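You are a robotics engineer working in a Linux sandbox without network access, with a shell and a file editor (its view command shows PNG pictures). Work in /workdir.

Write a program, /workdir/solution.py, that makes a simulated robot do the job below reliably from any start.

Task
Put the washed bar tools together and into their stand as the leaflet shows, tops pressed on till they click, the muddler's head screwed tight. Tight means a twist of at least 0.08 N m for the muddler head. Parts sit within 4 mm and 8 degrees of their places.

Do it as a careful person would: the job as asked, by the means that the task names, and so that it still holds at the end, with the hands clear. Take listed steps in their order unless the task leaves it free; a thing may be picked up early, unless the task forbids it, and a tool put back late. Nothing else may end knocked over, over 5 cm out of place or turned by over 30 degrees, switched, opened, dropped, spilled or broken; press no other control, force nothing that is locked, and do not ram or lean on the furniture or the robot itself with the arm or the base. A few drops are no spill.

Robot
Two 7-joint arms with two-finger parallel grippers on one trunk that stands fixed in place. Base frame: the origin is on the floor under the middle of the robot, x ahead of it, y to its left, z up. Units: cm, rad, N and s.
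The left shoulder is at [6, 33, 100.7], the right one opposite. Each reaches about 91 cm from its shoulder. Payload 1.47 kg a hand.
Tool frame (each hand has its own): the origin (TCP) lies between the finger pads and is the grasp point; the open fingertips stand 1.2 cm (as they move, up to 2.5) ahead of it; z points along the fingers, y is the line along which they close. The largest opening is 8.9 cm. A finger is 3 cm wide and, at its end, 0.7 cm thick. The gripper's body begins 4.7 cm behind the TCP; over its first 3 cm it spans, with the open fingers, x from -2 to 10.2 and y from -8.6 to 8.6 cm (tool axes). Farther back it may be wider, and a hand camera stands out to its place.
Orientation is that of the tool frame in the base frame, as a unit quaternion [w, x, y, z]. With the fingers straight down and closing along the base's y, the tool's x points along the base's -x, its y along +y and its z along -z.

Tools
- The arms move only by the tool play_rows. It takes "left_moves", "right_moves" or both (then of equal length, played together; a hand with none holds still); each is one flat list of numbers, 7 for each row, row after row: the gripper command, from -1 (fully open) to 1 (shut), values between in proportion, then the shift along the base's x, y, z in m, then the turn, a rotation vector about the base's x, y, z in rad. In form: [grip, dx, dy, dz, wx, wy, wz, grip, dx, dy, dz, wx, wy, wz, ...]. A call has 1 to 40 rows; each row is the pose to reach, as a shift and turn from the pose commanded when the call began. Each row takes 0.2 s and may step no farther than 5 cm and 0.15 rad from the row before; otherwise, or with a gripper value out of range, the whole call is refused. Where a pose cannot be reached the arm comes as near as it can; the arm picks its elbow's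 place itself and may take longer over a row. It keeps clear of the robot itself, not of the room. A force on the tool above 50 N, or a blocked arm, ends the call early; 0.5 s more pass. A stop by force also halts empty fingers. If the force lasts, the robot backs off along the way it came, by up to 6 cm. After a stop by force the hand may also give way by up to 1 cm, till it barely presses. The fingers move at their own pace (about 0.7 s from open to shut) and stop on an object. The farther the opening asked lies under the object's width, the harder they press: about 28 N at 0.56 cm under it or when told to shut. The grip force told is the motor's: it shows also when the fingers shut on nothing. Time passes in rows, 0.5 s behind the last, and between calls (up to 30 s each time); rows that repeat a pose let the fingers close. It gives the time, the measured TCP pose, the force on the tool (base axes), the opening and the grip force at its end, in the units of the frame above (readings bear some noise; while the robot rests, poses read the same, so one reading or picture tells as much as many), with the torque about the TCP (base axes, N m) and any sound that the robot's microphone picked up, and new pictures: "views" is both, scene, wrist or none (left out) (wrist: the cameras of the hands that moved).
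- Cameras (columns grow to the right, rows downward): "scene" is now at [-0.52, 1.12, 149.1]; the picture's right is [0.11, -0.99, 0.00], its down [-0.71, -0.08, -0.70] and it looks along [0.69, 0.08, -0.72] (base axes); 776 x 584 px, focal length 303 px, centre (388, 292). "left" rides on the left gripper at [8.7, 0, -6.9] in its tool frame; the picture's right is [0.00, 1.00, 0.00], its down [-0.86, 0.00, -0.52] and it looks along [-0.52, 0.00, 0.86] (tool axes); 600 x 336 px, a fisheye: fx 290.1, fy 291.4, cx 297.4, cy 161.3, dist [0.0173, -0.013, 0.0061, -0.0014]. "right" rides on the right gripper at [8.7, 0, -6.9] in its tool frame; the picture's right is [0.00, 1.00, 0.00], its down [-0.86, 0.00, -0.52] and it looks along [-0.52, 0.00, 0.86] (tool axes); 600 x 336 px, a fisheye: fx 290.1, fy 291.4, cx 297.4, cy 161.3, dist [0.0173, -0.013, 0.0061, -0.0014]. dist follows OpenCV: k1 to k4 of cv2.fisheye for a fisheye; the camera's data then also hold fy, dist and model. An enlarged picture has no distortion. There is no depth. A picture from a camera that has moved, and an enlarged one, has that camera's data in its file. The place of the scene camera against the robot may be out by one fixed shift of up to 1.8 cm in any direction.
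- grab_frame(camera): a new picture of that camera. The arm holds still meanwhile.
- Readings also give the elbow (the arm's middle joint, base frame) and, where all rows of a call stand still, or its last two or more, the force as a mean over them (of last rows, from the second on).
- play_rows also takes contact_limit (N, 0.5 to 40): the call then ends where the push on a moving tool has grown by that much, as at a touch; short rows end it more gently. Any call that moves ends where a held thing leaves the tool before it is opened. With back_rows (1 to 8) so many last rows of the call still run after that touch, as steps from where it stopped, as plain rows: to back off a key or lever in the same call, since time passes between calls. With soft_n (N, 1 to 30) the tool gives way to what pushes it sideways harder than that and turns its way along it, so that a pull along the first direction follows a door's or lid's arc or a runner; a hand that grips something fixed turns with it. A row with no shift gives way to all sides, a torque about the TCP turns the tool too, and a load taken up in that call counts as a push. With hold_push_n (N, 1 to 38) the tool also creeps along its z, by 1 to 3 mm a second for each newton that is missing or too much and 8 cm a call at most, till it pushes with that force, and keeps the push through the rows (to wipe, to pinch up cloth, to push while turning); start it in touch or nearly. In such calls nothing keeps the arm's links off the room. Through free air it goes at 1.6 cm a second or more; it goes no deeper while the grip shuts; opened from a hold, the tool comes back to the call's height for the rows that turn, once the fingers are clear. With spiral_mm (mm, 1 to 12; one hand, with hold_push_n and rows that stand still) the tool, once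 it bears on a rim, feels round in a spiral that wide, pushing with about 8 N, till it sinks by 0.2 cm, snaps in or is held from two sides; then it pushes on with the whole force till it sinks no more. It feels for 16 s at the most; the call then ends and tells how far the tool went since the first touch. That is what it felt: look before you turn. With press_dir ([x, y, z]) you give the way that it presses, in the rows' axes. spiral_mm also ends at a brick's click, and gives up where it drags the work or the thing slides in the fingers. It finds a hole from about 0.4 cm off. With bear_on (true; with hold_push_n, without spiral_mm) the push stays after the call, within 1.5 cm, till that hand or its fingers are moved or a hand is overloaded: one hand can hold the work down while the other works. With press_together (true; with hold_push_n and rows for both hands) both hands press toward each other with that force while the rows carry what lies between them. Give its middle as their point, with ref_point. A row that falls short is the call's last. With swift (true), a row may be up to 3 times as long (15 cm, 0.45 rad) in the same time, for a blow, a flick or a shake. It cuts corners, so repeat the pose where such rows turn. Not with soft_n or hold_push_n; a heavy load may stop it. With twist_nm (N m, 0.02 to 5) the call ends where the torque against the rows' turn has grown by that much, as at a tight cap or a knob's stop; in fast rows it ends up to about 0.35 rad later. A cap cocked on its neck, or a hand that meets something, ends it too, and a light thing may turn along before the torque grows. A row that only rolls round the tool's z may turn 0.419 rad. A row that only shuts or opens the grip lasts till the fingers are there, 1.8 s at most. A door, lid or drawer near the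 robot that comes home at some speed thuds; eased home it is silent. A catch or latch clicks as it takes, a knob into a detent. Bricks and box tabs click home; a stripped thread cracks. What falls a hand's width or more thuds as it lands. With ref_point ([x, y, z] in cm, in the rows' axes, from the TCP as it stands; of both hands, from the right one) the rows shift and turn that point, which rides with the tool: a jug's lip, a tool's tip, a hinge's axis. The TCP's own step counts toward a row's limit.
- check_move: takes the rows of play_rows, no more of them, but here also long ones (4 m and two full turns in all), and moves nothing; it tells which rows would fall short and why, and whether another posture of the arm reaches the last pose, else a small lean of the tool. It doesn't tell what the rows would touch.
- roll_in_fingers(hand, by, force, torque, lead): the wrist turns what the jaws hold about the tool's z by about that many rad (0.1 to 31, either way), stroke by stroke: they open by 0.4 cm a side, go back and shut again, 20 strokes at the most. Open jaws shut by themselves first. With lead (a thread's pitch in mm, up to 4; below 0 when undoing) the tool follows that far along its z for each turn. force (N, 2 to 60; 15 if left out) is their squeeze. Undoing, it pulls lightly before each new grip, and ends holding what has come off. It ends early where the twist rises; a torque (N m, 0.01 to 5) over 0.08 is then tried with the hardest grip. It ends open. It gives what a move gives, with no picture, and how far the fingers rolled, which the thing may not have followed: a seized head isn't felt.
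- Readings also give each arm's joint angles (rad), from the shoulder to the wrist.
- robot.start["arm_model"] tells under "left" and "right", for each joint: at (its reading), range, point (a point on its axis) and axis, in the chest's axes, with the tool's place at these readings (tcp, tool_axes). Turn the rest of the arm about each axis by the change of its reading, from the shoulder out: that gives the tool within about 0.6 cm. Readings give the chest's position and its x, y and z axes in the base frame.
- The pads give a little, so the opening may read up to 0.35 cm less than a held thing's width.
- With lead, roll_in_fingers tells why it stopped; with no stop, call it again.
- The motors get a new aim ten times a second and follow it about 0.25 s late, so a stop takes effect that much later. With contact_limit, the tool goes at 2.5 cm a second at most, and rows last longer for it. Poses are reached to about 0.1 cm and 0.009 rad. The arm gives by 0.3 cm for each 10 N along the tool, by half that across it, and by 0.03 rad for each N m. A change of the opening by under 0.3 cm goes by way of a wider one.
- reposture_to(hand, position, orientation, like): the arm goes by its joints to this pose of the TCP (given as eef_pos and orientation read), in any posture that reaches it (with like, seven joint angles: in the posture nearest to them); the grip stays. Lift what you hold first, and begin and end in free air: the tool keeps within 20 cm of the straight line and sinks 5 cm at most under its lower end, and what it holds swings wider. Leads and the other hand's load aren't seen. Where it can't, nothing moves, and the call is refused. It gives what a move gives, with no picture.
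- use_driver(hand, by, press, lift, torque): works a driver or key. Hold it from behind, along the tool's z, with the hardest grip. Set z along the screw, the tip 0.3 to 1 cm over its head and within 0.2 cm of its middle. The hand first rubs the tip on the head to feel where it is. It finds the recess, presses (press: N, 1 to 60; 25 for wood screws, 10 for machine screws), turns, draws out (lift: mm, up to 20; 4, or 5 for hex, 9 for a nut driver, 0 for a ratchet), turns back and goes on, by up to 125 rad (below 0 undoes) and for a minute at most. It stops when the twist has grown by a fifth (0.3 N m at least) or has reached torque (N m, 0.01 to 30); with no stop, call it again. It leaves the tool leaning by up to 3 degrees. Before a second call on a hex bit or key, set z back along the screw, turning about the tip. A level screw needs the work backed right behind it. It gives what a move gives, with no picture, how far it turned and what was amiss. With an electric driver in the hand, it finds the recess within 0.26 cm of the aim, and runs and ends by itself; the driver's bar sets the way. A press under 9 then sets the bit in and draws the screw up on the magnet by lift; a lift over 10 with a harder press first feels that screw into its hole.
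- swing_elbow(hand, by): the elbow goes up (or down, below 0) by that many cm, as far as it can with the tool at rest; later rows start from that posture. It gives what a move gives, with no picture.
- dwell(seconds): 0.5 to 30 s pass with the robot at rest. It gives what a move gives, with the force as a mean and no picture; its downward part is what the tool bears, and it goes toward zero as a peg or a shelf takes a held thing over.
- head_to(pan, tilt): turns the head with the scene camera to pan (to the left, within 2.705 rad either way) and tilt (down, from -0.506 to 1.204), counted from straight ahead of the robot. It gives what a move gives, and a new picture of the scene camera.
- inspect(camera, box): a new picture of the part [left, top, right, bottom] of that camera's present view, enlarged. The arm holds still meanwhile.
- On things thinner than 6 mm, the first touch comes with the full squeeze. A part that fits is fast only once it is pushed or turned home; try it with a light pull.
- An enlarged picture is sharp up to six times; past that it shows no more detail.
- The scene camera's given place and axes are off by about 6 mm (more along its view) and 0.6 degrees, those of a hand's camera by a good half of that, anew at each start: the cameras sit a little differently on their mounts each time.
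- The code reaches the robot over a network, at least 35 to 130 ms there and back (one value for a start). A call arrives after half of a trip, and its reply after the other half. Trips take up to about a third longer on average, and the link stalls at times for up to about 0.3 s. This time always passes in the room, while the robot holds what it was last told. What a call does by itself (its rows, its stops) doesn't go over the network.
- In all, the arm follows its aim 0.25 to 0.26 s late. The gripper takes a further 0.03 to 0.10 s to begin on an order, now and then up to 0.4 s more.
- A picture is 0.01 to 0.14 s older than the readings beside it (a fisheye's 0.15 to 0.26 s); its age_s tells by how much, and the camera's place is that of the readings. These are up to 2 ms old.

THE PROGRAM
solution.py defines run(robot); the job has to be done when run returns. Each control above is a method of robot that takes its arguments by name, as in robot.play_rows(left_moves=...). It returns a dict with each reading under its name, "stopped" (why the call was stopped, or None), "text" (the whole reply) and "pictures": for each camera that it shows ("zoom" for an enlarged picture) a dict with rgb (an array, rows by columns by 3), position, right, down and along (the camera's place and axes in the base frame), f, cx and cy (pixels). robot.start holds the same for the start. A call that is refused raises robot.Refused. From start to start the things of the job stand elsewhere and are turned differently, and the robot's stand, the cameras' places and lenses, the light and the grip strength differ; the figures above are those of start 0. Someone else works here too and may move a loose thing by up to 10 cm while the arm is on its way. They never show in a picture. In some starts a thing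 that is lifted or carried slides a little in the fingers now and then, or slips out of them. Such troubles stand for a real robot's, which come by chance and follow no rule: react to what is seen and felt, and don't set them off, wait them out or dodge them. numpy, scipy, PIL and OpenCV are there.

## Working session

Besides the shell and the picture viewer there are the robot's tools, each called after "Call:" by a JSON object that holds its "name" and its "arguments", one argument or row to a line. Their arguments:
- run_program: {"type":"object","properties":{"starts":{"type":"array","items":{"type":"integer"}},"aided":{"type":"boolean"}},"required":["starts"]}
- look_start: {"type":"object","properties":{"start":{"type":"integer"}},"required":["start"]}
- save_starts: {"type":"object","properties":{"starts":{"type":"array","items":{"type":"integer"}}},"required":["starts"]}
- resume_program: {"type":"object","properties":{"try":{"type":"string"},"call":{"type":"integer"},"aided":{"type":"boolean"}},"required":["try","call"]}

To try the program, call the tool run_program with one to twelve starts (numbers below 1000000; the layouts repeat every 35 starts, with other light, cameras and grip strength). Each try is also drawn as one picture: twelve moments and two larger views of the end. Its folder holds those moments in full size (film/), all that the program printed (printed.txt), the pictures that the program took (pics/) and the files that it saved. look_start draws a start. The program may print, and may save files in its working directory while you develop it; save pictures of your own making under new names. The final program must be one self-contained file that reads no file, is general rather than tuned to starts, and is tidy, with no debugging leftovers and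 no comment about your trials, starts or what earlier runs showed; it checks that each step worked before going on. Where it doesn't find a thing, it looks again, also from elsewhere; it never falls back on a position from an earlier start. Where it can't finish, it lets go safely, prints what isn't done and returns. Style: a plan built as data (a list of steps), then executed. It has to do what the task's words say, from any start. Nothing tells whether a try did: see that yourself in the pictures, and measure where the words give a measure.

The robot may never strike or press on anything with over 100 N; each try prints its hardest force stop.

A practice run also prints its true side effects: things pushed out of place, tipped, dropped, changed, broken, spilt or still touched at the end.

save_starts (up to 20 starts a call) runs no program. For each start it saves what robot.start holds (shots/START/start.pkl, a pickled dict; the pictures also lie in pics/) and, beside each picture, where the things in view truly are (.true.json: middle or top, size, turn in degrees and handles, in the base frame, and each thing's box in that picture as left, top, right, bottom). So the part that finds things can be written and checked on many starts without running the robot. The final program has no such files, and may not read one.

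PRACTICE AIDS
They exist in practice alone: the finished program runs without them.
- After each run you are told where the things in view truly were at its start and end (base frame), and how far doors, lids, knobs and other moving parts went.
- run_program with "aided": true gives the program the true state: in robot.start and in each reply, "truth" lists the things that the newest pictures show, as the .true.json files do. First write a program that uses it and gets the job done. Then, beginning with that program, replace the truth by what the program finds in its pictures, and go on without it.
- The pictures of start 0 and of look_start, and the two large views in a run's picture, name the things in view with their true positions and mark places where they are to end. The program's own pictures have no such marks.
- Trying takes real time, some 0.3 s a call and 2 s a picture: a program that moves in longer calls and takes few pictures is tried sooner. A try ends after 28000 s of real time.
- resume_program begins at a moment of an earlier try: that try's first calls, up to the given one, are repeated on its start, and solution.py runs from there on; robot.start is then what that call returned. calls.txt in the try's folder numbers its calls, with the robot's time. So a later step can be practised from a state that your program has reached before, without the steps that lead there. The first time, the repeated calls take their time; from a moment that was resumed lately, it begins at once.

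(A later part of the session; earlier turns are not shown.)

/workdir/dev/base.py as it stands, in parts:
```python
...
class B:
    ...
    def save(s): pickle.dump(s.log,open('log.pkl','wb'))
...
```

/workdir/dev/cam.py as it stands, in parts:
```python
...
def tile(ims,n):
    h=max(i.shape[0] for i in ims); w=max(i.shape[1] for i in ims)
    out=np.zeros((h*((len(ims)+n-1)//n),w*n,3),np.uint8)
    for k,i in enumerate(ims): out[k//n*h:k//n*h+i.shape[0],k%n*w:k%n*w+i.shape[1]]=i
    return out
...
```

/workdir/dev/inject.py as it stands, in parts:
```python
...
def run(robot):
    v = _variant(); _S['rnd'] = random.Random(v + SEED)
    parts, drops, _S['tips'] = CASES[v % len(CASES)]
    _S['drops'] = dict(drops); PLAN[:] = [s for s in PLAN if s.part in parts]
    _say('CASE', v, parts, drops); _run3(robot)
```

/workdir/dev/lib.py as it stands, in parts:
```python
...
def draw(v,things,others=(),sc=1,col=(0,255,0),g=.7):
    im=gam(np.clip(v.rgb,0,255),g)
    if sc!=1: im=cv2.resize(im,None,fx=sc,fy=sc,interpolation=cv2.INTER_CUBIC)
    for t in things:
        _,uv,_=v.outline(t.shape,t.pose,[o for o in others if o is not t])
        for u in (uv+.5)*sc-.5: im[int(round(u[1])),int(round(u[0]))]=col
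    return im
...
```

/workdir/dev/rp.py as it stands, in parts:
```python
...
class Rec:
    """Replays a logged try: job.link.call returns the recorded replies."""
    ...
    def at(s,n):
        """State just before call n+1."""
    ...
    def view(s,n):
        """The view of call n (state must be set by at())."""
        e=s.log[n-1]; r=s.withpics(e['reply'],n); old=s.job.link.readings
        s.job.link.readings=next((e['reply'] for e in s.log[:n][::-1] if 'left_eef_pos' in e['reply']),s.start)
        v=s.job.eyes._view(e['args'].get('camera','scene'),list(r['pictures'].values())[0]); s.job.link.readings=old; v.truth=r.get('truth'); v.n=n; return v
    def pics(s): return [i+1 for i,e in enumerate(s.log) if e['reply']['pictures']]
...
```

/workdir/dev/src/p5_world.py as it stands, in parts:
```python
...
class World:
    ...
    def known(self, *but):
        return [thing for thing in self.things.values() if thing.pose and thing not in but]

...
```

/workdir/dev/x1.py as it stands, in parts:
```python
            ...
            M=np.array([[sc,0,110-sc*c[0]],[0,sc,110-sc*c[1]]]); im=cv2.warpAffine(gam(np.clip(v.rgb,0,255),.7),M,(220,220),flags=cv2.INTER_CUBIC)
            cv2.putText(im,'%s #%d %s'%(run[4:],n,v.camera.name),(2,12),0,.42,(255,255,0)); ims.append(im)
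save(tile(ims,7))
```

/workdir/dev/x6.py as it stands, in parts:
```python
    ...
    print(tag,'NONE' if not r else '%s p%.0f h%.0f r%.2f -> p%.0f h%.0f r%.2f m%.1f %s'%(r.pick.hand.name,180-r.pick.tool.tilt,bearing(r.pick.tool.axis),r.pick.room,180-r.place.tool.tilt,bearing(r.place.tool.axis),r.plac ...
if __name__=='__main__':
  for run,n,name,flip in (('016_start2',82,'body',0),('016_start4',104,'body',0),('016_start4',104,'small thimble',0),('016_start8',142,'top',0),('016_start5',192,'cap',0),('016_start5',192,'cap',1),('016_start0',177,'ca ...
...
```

```bash
cd /workdir/runs; show(){ echo "--- $1"; grep '^#' 017_start$1/trace.txt | grep -v 'transfer .* NONE' | grep -v play_rows | sed 's/ stand \[.*//' | cut -c1-170 | sed -n "$2"; }; show 14 '59,70p'; show 15 '4,32p'; show 16 '4,200p' | grep -v 'close_on\|in hand\|lower\|transfer'; show 11 '4,$p'; show 12 '4,$p' | head -36
```

```text
--- 14
#263 t534 confirm pick 2 [43.90 -25.80 80.17] tilt 86.9 yaw -68 score 0.80 TRUE d[ 0.01 -0.13  0.02] yaw -65.0 {'tilt': 87}
#270 t541 close_on pick 2 gap 1.19 of 1.18 F[-0.4  0.2 -0.3] (2s)
#271 t544 PRINT there is no clear way on with the pick 2
#271 t544 PRINT there is no clear way on with the pick 2
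#291 t582 fit_fallen pick 2 at [ 40.6 -21.1  82.5] views 3: [43.90 -25.83 80.15] tilt 86.7 yaw -67 score 0.74 (10s)
#291 t582 hunt pick 2 [43.90 -25.83 80.15] tilt 86.7 yaw -67 TRUE d[-0.03  0.01  0.01] yaw -65.0 {'tilt': 87} (54s)
#291 t582 ===== put pick 2
#291 t582 rescue pick 2 [43.90 -25.83 80.15] tilt 86.7 yaw -67 left p5 h-67 r0.8 o2.4 -> left p82 h-18 r1.6 o3.0 m0.4 w1.18 stand (6s)
#298 t611 confirm pick 2 [43.93 -25.97 80.15] tilt 86.7 yaw -67 score 0.82 TRUE d[-0.01 -0.13  0.01] yaw -65.0 {'tilt': 87}
#305 t619 close_on pick 2 gap 1.19 of 1.18 F[ 0.6  0.8 -0.1] (1s)
#306 t621 PRINT there is no clear way on with the pick 2
#306 t621 PRINT there is no clear way on with the pick 2
--- 15
#51 t62 ===== put handle
#51 t62 transfer handle left p30 h-12 r1.6 o4.0 -> left p30 h-33 r1.6 o4.0 (0s)
#58 t102 confirm handle [51.02 23.22 80.00] tilt 0.0 yaw 0 score 0.89 TRUE d[0.02 0.02 0.  ] yaw 1.0 {'tilt': 0}
#63 t109 close_on handle gap 2.17 of 2.20 F[-0.5  0.   0.5] (3s)
#66 t116 DROP handle 7 tip 25 [47.13 17.52 89.60] tilt 25.3 yaw -1
#67 t118 PRINT the handle left the fingers
#82 t144 fit_fallen handle at [55.6 21.3 82.5] views 3: [55.79 16.11 86.11] tilt 114.5 yaw -74 score 0.60 (8s)
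#93 t171 fit_fallen handle at [56.1 14.2 82.5] views 3: [52.66 26.99 80.99] tilt 65.9 yaw -254 score 0.59 (10s)
#106 t200 fit_fallen handle at [47.2 17.5 82.5] views 3: [55.69 16.13 86.17] tilt 114.8 yaw -75 score 0.38 (7s)
#106 t200 hunt handle [55.79 16.11 86.11] tilt 114.5 yaw -74 TRUE d[-0.35  1.15 -0.45] yaw 207.0 {'tilt': 66} (166s)
#106 t200 ===== put handle
#106 t200 rescue handle [55.79 16.11 86.11] tilt 114.5 yaw -74 left p59 h-21 r0.7 o4.0 -> left p75 h-18 r1.4 o4.0 m1.4 w2.20 stand (12s)
#114 t235 confirm handle [55.80 16.11 86.11] tilt 114.5 yaw -75 score 0.33 TRUE d[-0.25  1.17 -0.45] yaw 207.0 {'tilt': 66}
#116 t237 PRINT no longer in place: handle
#120 t244 identify [('handle', 'None', False)] (2s)
#131 t267 fit_fallen handle at [55.5 21.3 82.5] views 3: [55.82 16.10 86.09] tilt 114.4 yaw -74 score 0.59 (8s)
#142 t294 fit_fallen handle at [56.2 14.3 82.5] views 3: [55.79 16.13 86.06] tilt 114.3 yaw -74 score 0.64 (7s)
#153 t319 fit_fallen handle at [55.8 16.1 82.5] views 3: [52.48 27.26 81.64] tilt 73.3 yaw -253 score 0.54 (7s)
#153 t319 hunt handle [55.79 16.13 86.06] tilt 114.3 yaw -74 TRUE d[-0.35  1.17 -0.47] yaw 207.0 {'tilt': 66} (124s)
#153 t319 ===== put handle
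#153 t319 rescue handle [55.79 16.13 86.06] tilt 114.3 yaw -74 left p59 h-21 r0.7 o4.0 -> left p75 h-18 r1.4 o4.0 m1.4 w2.20 stand (13s)
#161 t354 PRINT the handle is not where it was
#165 t362 identify [('handle', 'None', False)] (2s)
#176 t385 fit_fallen handle at [55.6 21.4 82.5] views 3: [55.83 16.11 86.09] tilt 114.4 yaw -74 score 0.57 (13s)
#187 t413 fit_fallen handle at [56.1 14.2 82.5] views 3: [55.80 16.12 86.06] tilt 114.2 yaw -74 score 0.60 (10s)
#198 t440 fit_fallen handle at [55.8 16.1 82.5] views 3: [55.73 16.09 86.14] tilt 114.7 yaw -75 score 0.40 (7s)
#198 t440 hunt handle [55.80 16.12 86.06] tilt 114.2 yaw -74 TRUE d[-0.34  1.17 -0.47] yaw 207.0 {'tilt': 66} (139s)
#198 t440 ===== put handle
#198 t440 rescue handle [55.80 16.12 86.06] tilt 114.2 yaw -74 left p59 h-21 r0.7 o4.0 -> left p75 h-18 r1.4 o4.0 m1.4 w2.20 stand (18s)
--- 16
#51 t66 ===== put reamer
#59 t106 confirm reamer [47.89 -7.10 80.00] tilt 0.0 yaw 0 score 0.52 TRUE d[-0.01 -0.    0.  ] yaw 130.0 {'tilt': 0}
#66 t120 DROP reamer 15 tip 0 [59.33 -9.99 87.05] tilt 0.2 yaw -8
#67 t122 PRINT the reamer left the fingers
#82 t150 fit_fallen reamer at [65.5 -7.3 82.5] views 3: [59.25 -9.93 86.86] tilt 0.6 yaw -8 score 0.03 (8s)
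#93 t176 fit_fallen reamer at [78.2 -1.9 82.5] views 3: [83.90 0.15 85.02] tilt 95.8 yaw 38 score 0.27 (10s)
#104 t202 fit_fallen reamer at [ 59.3 -10.   82.5] views 3: [57.06 -10.05 85.02] tilt 85.8 yaw -150 score 0.71 (7s)
#104 t202 hunt reamer [57.06 -10.05 85.02] tilt 85.8 yaw -150 TRUE d[ 0.09  0.01 -0.01] yaw 38.0 {'tilt': 84} (154s)
#104 t202 identify [('pick 4', '[55.28 -29.76 80.60] tilt 1.4 yaw 7', False)] (0s)
#104 t202 ===== put reamer
#104 t202 rescue reamer [57.06 -10.05 85.02] tilt 85.8 yaw -150 left p25 h-117 r1.4 o2.9 -> left p65 h-23 r1.6 o3.5 m0.6 w1.66 stand (11s)
#112 t232 confirm reamer [57.05 -10.03 85.02] tilt 85.8 yaw -150 score 0.61 TRUE d[ 0.08  0.03 -0.01] yaw 38.0 {'tilt': 84}
#131 t262 confirm reamer [61.16 -10.30 80.80] tilt 0.0 yaw -188 score 0.70 TRUE d[-0.04 -0.    0.  ] yaw 41.0 {'tilt': 0}
#135 t268 ===== put handle
#142 t279 confirm handle [56.36 21.43 80.00] tilt 0.0 yaw 0 score 0.90 TRUE d[-0.04  0.03  0.  ] yaw -32.0 {'tilt': 0}
#160 t315 confirm handle [61.32 -4.76 80.80] tilt 0.2 yaw -51 score 0.89 TRUE d[-0.   -0.04 -0.  ] yaw -83.0 {'tilt': 0}
#164 t321 ===== put bottle
#171 t333 confirm bottle [63.61 20.95 80.00] tilt 0.0 yaw 0 score 0.79 TRUE d[ 0.01 -0.05  0.  ] yaw -80.0 {'tilt': 0}
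#179 t344 DROP bottle 0 tip 25 [60.76 17.38 86.45] tilt 24.9 yaw 2
#180 t347 PRINT the bottle left the fingers
#195 t373 fit_fallen bottle at [54.3 20.6 82.5] views 3: [59.02 23.16 81.92] tilt 90.2 yaw 29 score 0.67 (8s)
#195 t373 hunt bottle [59.02 23.16 81.92] tilt 90.2 yaw 29 TRUE d[-0.17 -0.09  0.1 ] yaw 26.0 {'tilt': 91} (51s)
#195 t373 ===== put bottle
#195 t373 rescue bottle [59.02 23.16 81.92] tilt 90.2 yaw 29 left p25 h29 r0.8 o5.6 -> left p65 h-44 r1.6 o5.6 m1.1 w3.80 stand (21s)
#203 t416 confirm bottle [58.91 23.00 81.92] tilt 90.2 yaw 29 score 0.52 TRUE d[-0.3  -0.22  0.1 ] yaw 26.0 {'tilt': 91}
#205 t418 PRINT no longer in place: head
#209 t425 identify [('head', '[48.76 20.42 80.00] tilt 0.0 yaw 0', np.True_)] (1s)
#209 t425 ===== put bottle
#209 t425 rescue bottle [58.91 23.00 81.92] tilt 90.2 yaw 29 left p25 h29 r0.8 o5.6 -> left p65 h-44 r1.6 o5.6 m1.1 w3.80 stand (23s)
#217 t461 confirm bottle [58.80 22.94 81.92] tilt 90.2 yaw 29 score 0.61 TRUE d[-0.39 -0.29  0.1 ] yaw 26.0 {'tilt': 91}
#237 t499 confirm bottle [61.23 1.77 80.80] tilt 0.2 yaw -224 score 0.86 TRUE d[ 0.01 -0.03  0.  ] yaw 203.0 {'tilt': 0}
#241 t505 ===== press_on pourer
#248 t517 confirm pourer [43.95 -24.17 82.50] tilt 0.2 yaw 7 score 0.70 
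#255 t530 DROP pourer 16 tip 0 [46.98 -9.98 90.84] tilt 0.2 yaw 18
#256 t533 PRINT the pourer left the fingers
#273 t563 fit_fallen pourer at [41.5 -8.6 82.5] views 3: [44.17 -9.77 80.48] tilt 68.7 yaw -31 score 0.71 (15s)
#273 t563 hunt pourer [44.17 -9.77 80.48] tilt 68.7 yaw -31  (61s)
#273 t563 ===== press_on pourer
#273 t563 rescue pourer [44.17 -9.77 80.48] tilt 68.7 yaw -31 left p39 h-31 r1.6 o2.4 -> left p30 h-29 r1.6 o2.4 m1.0 w0.62 bottle (19s)
#280 t608 confirm pourer [44.01 -9.91 80.48] tilt 68.7 yaw -34 score 0.81 
#287 t624 PRINT the pourer left the fingers
#304 t656 fit_fallen pourer at [44.8 19.3 82.5] views 3: [43.94 7.64 83.91] tilt 134.8 yaw -201 score -1.00 (11s)
#315 t684 fit_fallen pourer at [58.7  2.2 82.5] views 3: [54.34 5.37 85.71] tilt 138.5 yaw -211 score 0.42 (8s)
#326 t712 fit_fallen pourer at [49.9 -3.1 82.5] views 3: [51.77 2.34 79.93] tilt 2.5 yaw 0 score 0.04 (7s)
#326 t712 hunt pourer None  (191s)
#326 t712 identify [('pourer', 'None', False)] (0s)
#339 t742 fit_fallen pourer at [44.8 19.3 82.5] views 3: [39.57 12.65 81.41] tilt 98.9 yaw 74 score 0.26 (8s)
#350 t769 fit_fallen pourer at [58.7  2.2 82.5] views 3: [56.48 4.98 82.79] tilt 35.3 yaw 18 score 0.23 (10s)
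#361 t795 fit_fallen pourer at [49.9 -3.1 82.5] views 3: [46.74 -14.02 86.85] tilt 162.0 yaw -205 score 0.64 (7s)
#361 t795 hunt pourer [46.74 -14.02 86.85] tilt 162.0 yaw -205  (192s)
#361 t795 ===== press_on pourer
#361 t795 rescue pourer [46.74 -14.02 86.85] tilt 162.0 yaw -205 NONE (4s)
#361 t795 Traceback (most recent call last):
#361 t795 real time 1808 s cpu 249 s mem 353 MB
--- 11
#51 t58 ===== put stirrer 2
#51 t58 transfer stirrer 2 right p33 h3 r1.6 o2.3 -> right p33 h0 r1.6 o1.7 (1s)
#58 t98 confirm stirrer 2 [67.16 -15.99 80.60] tilt 0.4 yaw -0 score 0.74 TRUE d[0.03 0.01 0.05] yaw 0.0 {'tilt': 0}
#66 t108 close_on stirrer 2 gap 0.61 of 0.54 F[0.3 0.3 0.4] (2s)
#68 t116 DROP stirrer 2 18 tip 0 [71.56 -2.32 90.66] tilt 0.2 yaw -0
#69 t119 PRINT the stirrer 2 left the fingers
#84 t146 fit_fallen stirrer 2 at [74.1 -2.9 82.5] views 3: [71.72 -2.35 84.39] tilt 81.1 yaw -131 score 0.75 (10s)
#84 t146 hunt stirrer 2 [71.72 -2.35 84.39] tilt 81.1 yaw -131 TRUE d[ 0.11  0.04 -0.15] yaw 194.0 {'tilt': 80} (53s)
#84 t146 identify [('pick 4', '[61.78 -16.06 80.60] tilt 1.3 yaw 0', False)] (1s)
#84 t146 ===== put stirrer 2
#84 t146 Traceback (most recent call last):
#84 t146 real time 471 s cpu 68 s mem 325 MB
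--- 12
#51 t68 ===== put stirrer 2
#51 t68 transfer stirrer 2 right p33 h-3 r1.5 o2.3 -> right p33 h-0 r1.6 o2.3 (1s)
#58 t110 confirm stirrer 2 [70.25 -24.02 80.60] tilt 0.2 yaw -4 score 0.81 TRUE d[-0.02  0.08  0.05] yaw -4.0 {'tilt': 0}
#64 t118 close_on stirrer 2 gap 0.61 of 0.54 F[-0.3 -0.8  0.1] (2s)
#67 t126 DROP stirrer 2 7 tip 25 [65.96 -23.96 92.52] tilt 25.3 yaw -0
#68 t128 PRINT the stirrer 2 left the fingers
#83 t155 fit_fallen stirrer 2 at [ 74.1 -18.2  82.5] views 3: [64.46 -23.00 84.29] tilt 90.9 yaw 36 score 0.86 (13s)
#83 t155 hunt stirrer 2 [64.46 -23.00 84.29] tilt 90.9 yaw 36 TRUE d[-0.04 -0.   -0.06] yaw 36.0 {'tilt': 91} (52s)
#83 t155 ===== put stirrer 2
#83 t155 rescue stirrer 2 [64.46 -23.00 84.29] tilt 90.9 yaw 36 NONE (5s)
#83 t155 rescue stirrer 2 [64.46 -23.00 84.29] tilt 90.9 yaw 36 NONE (4s)
#83 t155 PRINT no grip on the stirrer 2 keeps clear of the other things
#85 t155 ===== put julep
#85 t155 transfer julep right p46 h45 r1.2 o2.9 -> right p46 h48 r1.6 o2.9 (2s)
#93 t185 confirm julep [76.39 -20.90 80.60] tilt 0.7 yaw -5 score 0.64 TRUE d[ 0.06  0.04 -0.01] yaw -10.0 {'tilt': 0}
#99 t194 close_on julep gap 1.15 of 1.14 F[ 0.3 -0.2 -1. ] (3s)
#102 t203 DROP julep 11 tip 25 [74.13 -17.58 95.35] tilt 25.7 yaw -2
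#103 t206 PRINT the julep left the fingers
#118 t232 fit_fallen julep at [ 68.6 -20.3  82.5] views 3: [80.07 -9.49 81.68] tilt 86.0 yaw 26 score 0.50 (10s)
#129 t260 fit_fallen julep at [82.3 -3.  82.5] views 3: [80.05 -8.65 81.04] tilt 91.9 yaw -122 score 0.30 (11s)
#140 t287 fit_fallen julep at [87.5 50.3 82.5] views 3: [88.54 49.22 81.77] tilt 93.6 yaw -4 score 0.26 (10s)
#151 t313 fit_fallen julep at [ 74.1 -17.6  82.5] views 3: [80.53 -9.43 80.53] tilt 79.2 yaw 64 score 0.39 (8s)
#151 t313 hunt julep None  (210s)
#151 t313 identify [('julep', 'None', False)] (1s)
#162 t341 fit_fallen julep at [ 68.6 -20.3  82.5] views 3: [80.23 -9.77 80.96] tilt 90.5 yaw -109 score 0.32 (14s)
#173 t368 fit_fallen julep at [82.3 -3.  82.5] views 3: [80.69 -9.66 80.37] tilt 75.5 yaw 70 score 0.28 (9s)
#184 t396 fit_fallen julep at [87.5 50.3 82.5] views 3: [88.50 49.24 81.72] tilt 93.4 yaw -4 score 0.26 (10s)
#195 t422 fit_fallen julep at [ 74.1 -17.6  82.5] views 3: [79.89 -9.60 81.32] tilt 77.7 yaw 71 score 0.35 (8s)
#195 t422 hunt julep None  (226s)
#209 t444 identify [('julep', 'None', False)] (4s)
#223 t463 identify [('julep', 'None', False)] (9s)
#223 t463 ===== put stirrer 1
#223 t463 transfer stirrer 1 right p33 h-2 r1.6 o2.3 -> right p33 h-0 r1.6 o2.3 (1s)
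#230 t477 confirm stirrer 1 [70.69 -17.03 80.60] tilt 0.2 yaw -4 score 0.84 TRUE d[0.02 0.07 0.05] yaw -4.0 {'tilt': 0}
#236 t485 close_on stirrer 1 gap 0.60 of 0.54 F[-0.7 -0.7  0.4] (2s)
```

```bash
cd /workdir/runs; show(){ echo "--- $1"; grep '^#' 017_start$1/trace.txt | grep -v 'transfer .* NONE' | grep -v play_rows | sed 's/ stand \[.*//' | cut -c1-170 | sed -n "$2"; }; show 18 '4,$p' | grep -v 'close_on\|transfer\|twist' | head -75; show 15 '/large thimble/p' | grep -v 'close_on'; show 10 '/pourer/p'
```

```text
--- 18
#51 t68 ===== put handle
#58 t109 confirm handle [61.27 12.78 80.00] tilt 0.0 yaw 0 score 0.90 TRUE d[-0.13 -0.12  0.  ] yaw 16.0 {'tilt': 0}
#65 t121 DROP handle 9 tip 0 [62.40 7.02 86.99] tilt 0.2 yaw -5
#66 t124 PRINT the handle left the fingers
#81 t150 fit_fallen handle at [67.1  7.5 82.5] views 3: [62.42 7.06 80.00] tilt 0.0 yaw 0 score 0.86 (8s)
#81 t150 hunt handle [62.42 7.06 80.00] tilt 0.0 yaw 0 TRUE d[-0.08 -0.04  0.  ] yaw 9.0 {'tilt': 0} (47s)
#81 t150 ===== put handle
#88 t167 confirm handle [62.40 7.00 80.00] tilt 0.0 yaw 0 score 0.90 TRUE d[-0.1 -0.1  0. ] yaw 9.0 {'tilt': 0}
#100 t190 in hand handle [66.13 -14.53 86.30] tilt 0.3 yaw -18 moved [-0.03  0.05  0.  ] score 0.81 n2 TRUE d[-0.17 -0.07  0.  ] yaw -9.0 {'tilt': 0}
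#107 t201 lower handle True short -0.01 off [-0.02  0.13] (12s)
#111 t204 confirm handle [66.15 -14.52 80.80] tilt 0.2 yaw -19 score 0.86 TRUE d[-0.07 -0.02 -0.  ] yaw -10.0 {'tilt': 0}
#115 t209 ===== put head
#122 t225 confirm head [52.75 5.07 80.00] tilt 0.0 yaw 0 score 0.71 TRUE d[-0.05 -0.03  0.  ] yaw 190.0 {'tilt': 0}
#130 t236 DROP head 10 tip 0 [52.73 4.20 93.17] tilt 0.2 yaw -1
#131 t239 PRINT the head left the fingers
#146 t265 fit_fallen head at [51.9 -5.5 82.5] views 3: [53.98 -4.85 81.33] tilt 87.3 yaw -145 score 0.56 (8s)
#157 t291 fit_fallen head at [52.7  4.2 82.5] views 3: [51.45 -6.15 81.87] tilt 104.2 yaw -153 score 0.67 (7s)
#157 t291 hunt head [51.45 -6.15 81.87] tilt 104.2 yaw -153 TRUE d[-0.13  0.11  0.25] yaw 215.0 {'tilt': 90} (95s)
#157 t291 ===== put head
#157 t291 rescue head [51.45 -6.15 81.87] tilt 104.2 yaw -153 left p14 h-153 r1.5 o4.5 -> left p90 h-23 r1.6 o4.5 m1.5 w2.70 handle (11s)
#165 t322 confirm head [51.86 -6.32 81.87] tilt 104.2 yaw -146 score 0.42 TRUE d[0.2  0.1  0.25] yaw 215.0 {'tilt': 90}
#177 t348 in hand head [66.38 -14.76 97.26] tilt 14.6 yaw -205 moved [ 0.29 -0.24  0.26] score 0.91 n20 TRUE d[-0.31 -0.01  0.51] yaw 241.0 {'tilt': 165}
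#182 t352 in hand head [66.11 -14.53 97.00] tilt 0.5 yaw -204 moved [-0.01 -0.01 -0.  ] score 0.73 n2 TRUE d[-0.18 -0.02  0.5 ] yaw 241.0 {'tilt': 179}
#189 t359 lower head False short 0.90 off [0.09 0.1 ] (4s)
#194 t363 in hand head [66.07 -14.53 97.57] tilt 0.2 yaw -205 moved [0.01 0.04 0.54] score 0.72 n20 TRUE d[-0.13 -0.03  0.47] yaw 241.0 {'tilt': 179}
#201 t370 lower head False short 0.90 off [ 0.01 -0.05] (3s)
#206 t374 in hand head [66.02 -14.65 97.58] tilt 0.2 yaw -205 moved [ 0.05 -0.04  0.56] score 0.72 n20 TRUE d[-0.08 -0.05  0.48] yaw 241.0 {'tilt': 179}
#213 t382 lower head False short 0.90 off [0.03 0.15] (4s)
#218 t386 in hand head [66.08 -14.61 97.53] tilt 0.1 yaw -205 moved [ 0.02 -0.04  0.52] score 0.72 n20 TRUE d[-0.12 -0.11  0.43] yaw 241.0 {'tilt': 179}
#225 t394 lower head False short 0.90 off [-0.1   0.06] (4s)
#230 t398 in hand head [66.05 -14.54 97.49] tilt 0.3 yaw -205 moved [-0.02  0.05  0.53] score 0.74 n20 TRUE d[-0.15 -0.04  0.49] yaw 241.0 {'tilt': 179}
#237 t406 lower head False short 0.90 off [-0.02  0.1 ] (4s)
#242 t410 in hand head [66.11 -14.56 97.41] tilt 0.5 yaw -205 moved [0.01 0.   0.51] score 0.72 n20 TRUE d[-0.08 -0.07  0.51] yaw 241.0 {'tilt': 179}
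#249 t417 lower head False short 0.90 off [ 0.05 -0.08] (3s)
#254 t422 in hand head [66.12 -14.52 97.50] tilt 0.6 yaw -205 moved [ 0.03 -0.02  0.49] score 0.85 n20 TRUE d[-0.08 -0.03  0.4 ] yaw 241.0 {'tilt': 179}
#261 t429 lower head False short 0.90 off [0.05 0.1 ] (3s)
#266 t433 in hand head [66.17 -14.52 97.47] tilt 0.4 yaw -205 moved [-0.    0.01  0.5 ] score 0.73 n20 TRUE d[-0.13 -0.03  0.47] yaw 241.0 {'tilt': 179}
#273 t441 lower head False short 0.90 off [-0.09 -0.32] (3s)
#278 t445 in hand head [66.15 -14.55 97.53] tilt 0.4 yaw -205 moved [0.01 0.01 0.54] score 0.84 n20 TRUE d[-0.15 -0.06  0.43] yaw 241.0 {'tilt': 179}
#285 t453 lower head False short 0.90 off [ 0.2  -0.12] (4s)
#290 t457 in hand head [66.23 -14.60 97.42] tilt 0.2 yaw -204 moved [ 0.01 -0.03  0.53] score 0.73 n20 TRUE d[-0.07 -0.1   0.42] yaw 241.0 {'tilt': 179}
#297 t465 lower head False short 0.90 off [-0.08  0.16] (4s)
#298 t467 PRINT the head does not go in
#298 t467 PRINT there is no clear way on with the head
#316 t500 fit_fallen head at [ 64.  -13.4  82.5] views 3: [61.76 -11.90 85.07] tilt 79.0 yaw -130 score 0.64 (12s)
#327 t525 fit_fallen head at [ 65.9 -14.4  82.5] views 3: [60.03 -13.80 85.63] tilt 103.0 yaw -134 score 0.75 (10s)
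#327 t525 hunt head [60.03 -13.80 85.63] tilt 103.0 yaw -134 TRUE d[0.01 0.11 0.04] yaw 47.0 {'tilt': 90} (101s)
#327 t525 ===== put head
#327 t525 rescue head [60.03 -13.80 85.63] tilt 103.0 yaw -134 right p17 h46 r1.2 o3.9 -> right p30 h0 r0.6 o3.9 m1.4 w2.70 [49.83 -21.25 81.55] tilt 90.0 yaw 0 (18s)
#335 t557 PRINT the head is the other way round
#339 t562 ===== put head
#339 t562 rescue head [61.84 -11.92 85.05] tilt 77.0 yaw -134 right p22 h46 r1.2 o3.9 -> right p55 h17 r1.6 o4.5 m1.3 w2.70 handle (7s)
#347 t584 confirm head [62.05 -11.85 85.05] tilt 77.0 yaw -135 score 0.40 TRUE d[0.26 0.26 0.04] yaw 47.0 {'tilt': 90}
#358 t606 in hand head [66.01 -14.61 97.55] tilt 12.1 yaw 17 moved [-0.33 -0.1   0.45] score 0.80 n20 TRUE d[-0.12 -0.03  0.02] yaw -79.0 {'tilt': 13}
#364 t612 in hand head [66.15 -14.73 96.97] tilt 0.1 yaw 17 moved [-0.06 -0.01 -0.  ] score 0.75 n2 TRUE d[-0.15 -0.03 -0.03] yaw -79.0 {'tilt': 1}
#369 t618 lower head True short 0.05 off [0.05 0.11] (6s)
#373 t621 confirm head [66.09 -14.54 93.70] tilt 0.2 yaw 17 score 0.76 TRUE d[-0.11 -0.04 -0.  ] yaw -79.0 {'tilt': 0}
#377 t630 ===== screw head
#377 t630 screwing NONE (0s)
#377 t630 screwing left p82 h-0 r1.6 o4.0 arc 0 | right p14 h50 r1.1 o4.5 arc 90 (2s)
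#384 t644 confirm large thimble [51.18 -13.29 80.00] tilt 0.0 yaw 0 score 0.90 TRUE d[-0.12 -0.09  0.  ] yaw 104.0 {'tilt': 0}
#391 t656 DROP large thimble 12 tip 0 [51.28 -6.33 89.20] tilt 0.1 yaw 7
#392 t659 PRINT the large thimble left the fingers
#407 t685 fit_fallen large thimble at [45.2  5.5 82.5] views 3: [44.35 2.44 81.69] tilt 89.4 yaw -116 score 0.77 (7s)
#407 t685 hunt large thimble [44.35 2.44 81.69] tilt 89.4 yaw -116 TRUE d[-0.12  0.02  0.02] yaw 65.0 {'tilt': 89} (47s)
#407 t685 ===== screw head
#407 t685 screwing left p82 h8 r1.4 o4.0 arc 0 | right p14 h60 r1.1 o4.5 arc 90 (1s)
#414 t708 confirm handle [66.23 -14.53 80.80] tilt 0.1 yaw -19 score 0.90 TRUE d[ 0.04 -0.04  0.  ] yaw -10.0 {'tilt': 0}
#425 t722 PRINT no longer in place: kettle
#433 t738 identify [('kettle', '[91.53 -18.60 80.00] tilt 0.0 yaw 0', np.False_)] (1s)
#433 t738 ===== screw head
#433 t738 screwing left p82 h8 r1.4 o4.0 arc 0 | right p14 h60 r1.0 o4.5 arc 90 (1s)
#440 t756 confirm handle [66.19 -14.52 80.80] tilt 0.1 yaw -19 score 0.88 TRUE d[ 0.   -0.03  0.  ] yaw -9.0 {'tilt': 0}
#452 t773 confirm head [66.13 -14.59 93.70] tilt 0.3 yaw 17 score 0.80 TRUE d[-0.07 -0.1  -0.  ] yaw -79.0 {'tilt': 0}
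--- 15
#0 t0 CASE 7 ('handle', 'head', 'large thimble') {'handle': 1, 'head': 1, 'large thimble': 1}
#337 t810 ===== put large thimble
#337 t810 transfer large thimble left p30 h-46 r1.6 o5.2 -> left p30 h8 r1.6 o5.2 (0s)
#344 t829 confirm large thimble [42.25 -4.14 80.00] tilt 0.0 yaw 0 score 0.91 TRUE d[-0.05  0.06  0.  ] yaw -2.0 {'tilt': 0}
#352 t842 DROP large thimble 8 tip 25 [41.53 0.26 89.08] tilt 24.7 yaw 12
#353 t845 PRINT the large thimble left the fingers
#370 t876 fit_fallen large thimble at [38.9  2.  82.5] views 3: [36.17 3.04 81.73] tilt 90.3 yaw -197 score 0.85 (7s)
#370 t876 hunt large thimble [36.17 3.04 81.73] tilt 90.3 yaw -197 TRUE d[0.02 0.05 0.01] yaw -17.0 {'tilt': 90} (49s)
#370 t876 ===== put large thimble
#370 t876 rescue large thimble [36.17 3.04 81.73] tilt 90.3 yaw -197 left p15 h163 r1.6 o5.2 -> left p75 h53 r0.9 o5.2 m1.4 w3.40 stand (16s)
#377 t910 confirm large thimble [36.02 3.03 81.73] tilt 90.3 yaw -197 score 0.90 TRUE d[-0.13  0.04  0.01] yaw -17.0 {'tilt': 90}
#389 t932 in hand large thimble [51.02 15.12 86.28] tilt 1.4 yaw -127 moved [ 0.07  0.08 -0.1 ] score 0.81 n2 TRUE d[ 0.1  -0.06 -0.22] yaw 8.0 {'tilt': 179}
#389 t932 PRINT the large thimble is the other way round
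#394 t945 in hand large thimble [42.64 1.04 84.21] tilt 90.3 yaw -198 moved [ 0.23 -0.05  0.08] score 0.81 n20 TRUE d[ 0.01 -0.04  0.09] yaw -17.0 {'tilt': 90}
#401 t953 lower large thimble True short 0.06 off [-0.07 -0.03] (2s)
#420 t986 fit_fallen large thimble at [38.8  1.9 82.5] views 3: [42.42 1.21 81.74] tilt 90.3 yaw -197 score 0.84 (7s)
#420 t986 hunt large thimble [42.42 1.21 81.74] tilt 90.3 yaw -197 TRUE d[-0.04  0.05  0.02] yaw -17.0 {'tilt': 90} (45s)
#420 t986 ===== put large thimble
#420 t986 rescue large thimble [42.42 1.21 81.74] tilt 90.3 yaw -197 left p25 h-17 r1.5 o5.2 -> left p65 h53 r1.5 o5.2 m1.4 w3.40 stand (17s)
#427 t1026 confirm large thimble [42.55 1.23 81.74] tilt 90.3 yaw -197 score 0.90 TRUE d[0.09 0.09 0.02] yaw -17.0 {'tilt': 90}
#440 t1050 in hand large thimble [51.02 14.96 86.40] tilt 0.6 yaw 53 moved [ 0.07 -0.02 -0.  ] score 0.89 n2 TRUE d[ 0.13 -0.07 -0.  ] yaw -80.0 {'tilt': 0}
#445 t1060 lower large thimble True short -0.03 off [-0.1  -0.06] (11s)
#450 t1063 confirm large thimble [51.08 14.97 80.80] tilt 0.4 yaw 53 score 0.65 TRUE d[ 0.18  0.04 -0.  ] yaw -80.0 {'tilt': 0}
--- 10
#0 t0 CASE 1 ('reamer', 'handle', 'bottle', 'pourer') {'reamer': 1, 'bottle': 1, 'pourer': 1}
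#184 t324 ===== press_on pourer
#184 t324 transfer pourer right p20 h21 r1.4 o3.8 -> right p20 h31 r1.6 o3.2 (0s)
#191 t336 confirm pourer [56.17 -14.02 82.50] tilt 0.2 yaw 0 score 0.71 
#196 t342 close_on pourer gap 2.10 of 2.04 F[-0.5 -0.2  0. ] (2s)
#198 t352 DROP pourer 29 tip 0 [70.44 6.23 93.25] tilt 0.2 yaw 10
#199 t354 PRINT the pourer left the fingers
#214 t382 fit_fallen pourer at [71.3  3.4 82.5] views 3: [69.65 2.10 84.46] tilt 68.1 yaw -37 score 0.55 (8s)
#225 t408 fit_fallen pourer at [70.4  6.2 82.5] views 3: [69.68 2.13 84.44] tilt 67.3 yaw -36 score 0.51 (8s)
#225 t408 hunt pourer None  (98s)
#225 t408 identify [('pourer', 'None', False)] (0s)
#236 t436 fit_fallen pourer at [71.3  3.4 82.5] views 3: [69.62 2.10 84.47] tilt 68.3 yaw -37 score 0.57 (7s)
#247 t462 fit_fallen pourer at [70.4  6.2 82.5] views 3: [69.70 2.11 84.44] tilt 67.5 yaw -36 score 0.51 (11s)
#247 t462 hunt pourer [69.62 2.10 84.47] tilt 68.3 yaw -37  (111s)
#247 t462 ===== press_on pourer
#247 t462 rescue pourer [69.62 2.10 84.47] tilt 68.3 yaw -37 right p40 h-25 r1.2 o1.8 -> right p30 h31 r1.6 o2.4 m1.0 w0.62 bottle (19s)
#254 t500 confirm pourer [69.74 1.94 84.47] tilt 68.3 yaw -37 score 0.93 
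#261 t508 close_on pourer gap 0.65 of 0.62 F[0.6 2.  3.3] (2s)
#267 t523 in hand pourer [71.23 6.66 92.73] tilt 0.6 yaw -133 moved [0.02 0.06 0.  ] score 0.79 n2 
#271 t529 lower pourer True short -0.05 off [0.01 0.02] (7s)
#276 t533 confirm pourer [71.16 6.77 89.10] tilt 0.5 yaw -133 score 0.85 
```

```bash
cd /workdir/dev; cat > x7.py <<'E'
from rp import *
ims=[]
def row(run,end,name,k=3,at=None):
    r=Rec(run); j=r.at(at or end); t=j.world[name]
    for n in [n for n in r.pics() if n<=end and r.log[n-1]['args'].get('camera')!='scene'][-k:]:
        v=r.view(n); im=draw(v,[t] if t.pose else [],j.world.known()); im=cv2.resize(im,(300,int(300*im.shape[0]/im.shape[1])),interpolation=cv2.INTER_AREA); cv2.putText(im,'%s #%d %s'%(run[4:],n,name),(2,12),0,.42,(255,255,0)); ims.append(im)
if __name__=='__main__':
  for a in eval(sys.argv[1]): row(*a)
  save(tile(ims,6))
E
OMP_NUM_THREADS=1 python3 x7.py "[('017_start9',176,'pick 1'),('017_start9',233,'pick 2'),('017_start14',222,'pick 1'),('017_start15',82,'handle',3,106),('017_start11',84,'stirrer 2'),('017_start12',83,'stirrer 2'),('017_start12',129,'julep'),('017_start16',361,'pourer')]"
```

```text
(no output)
```

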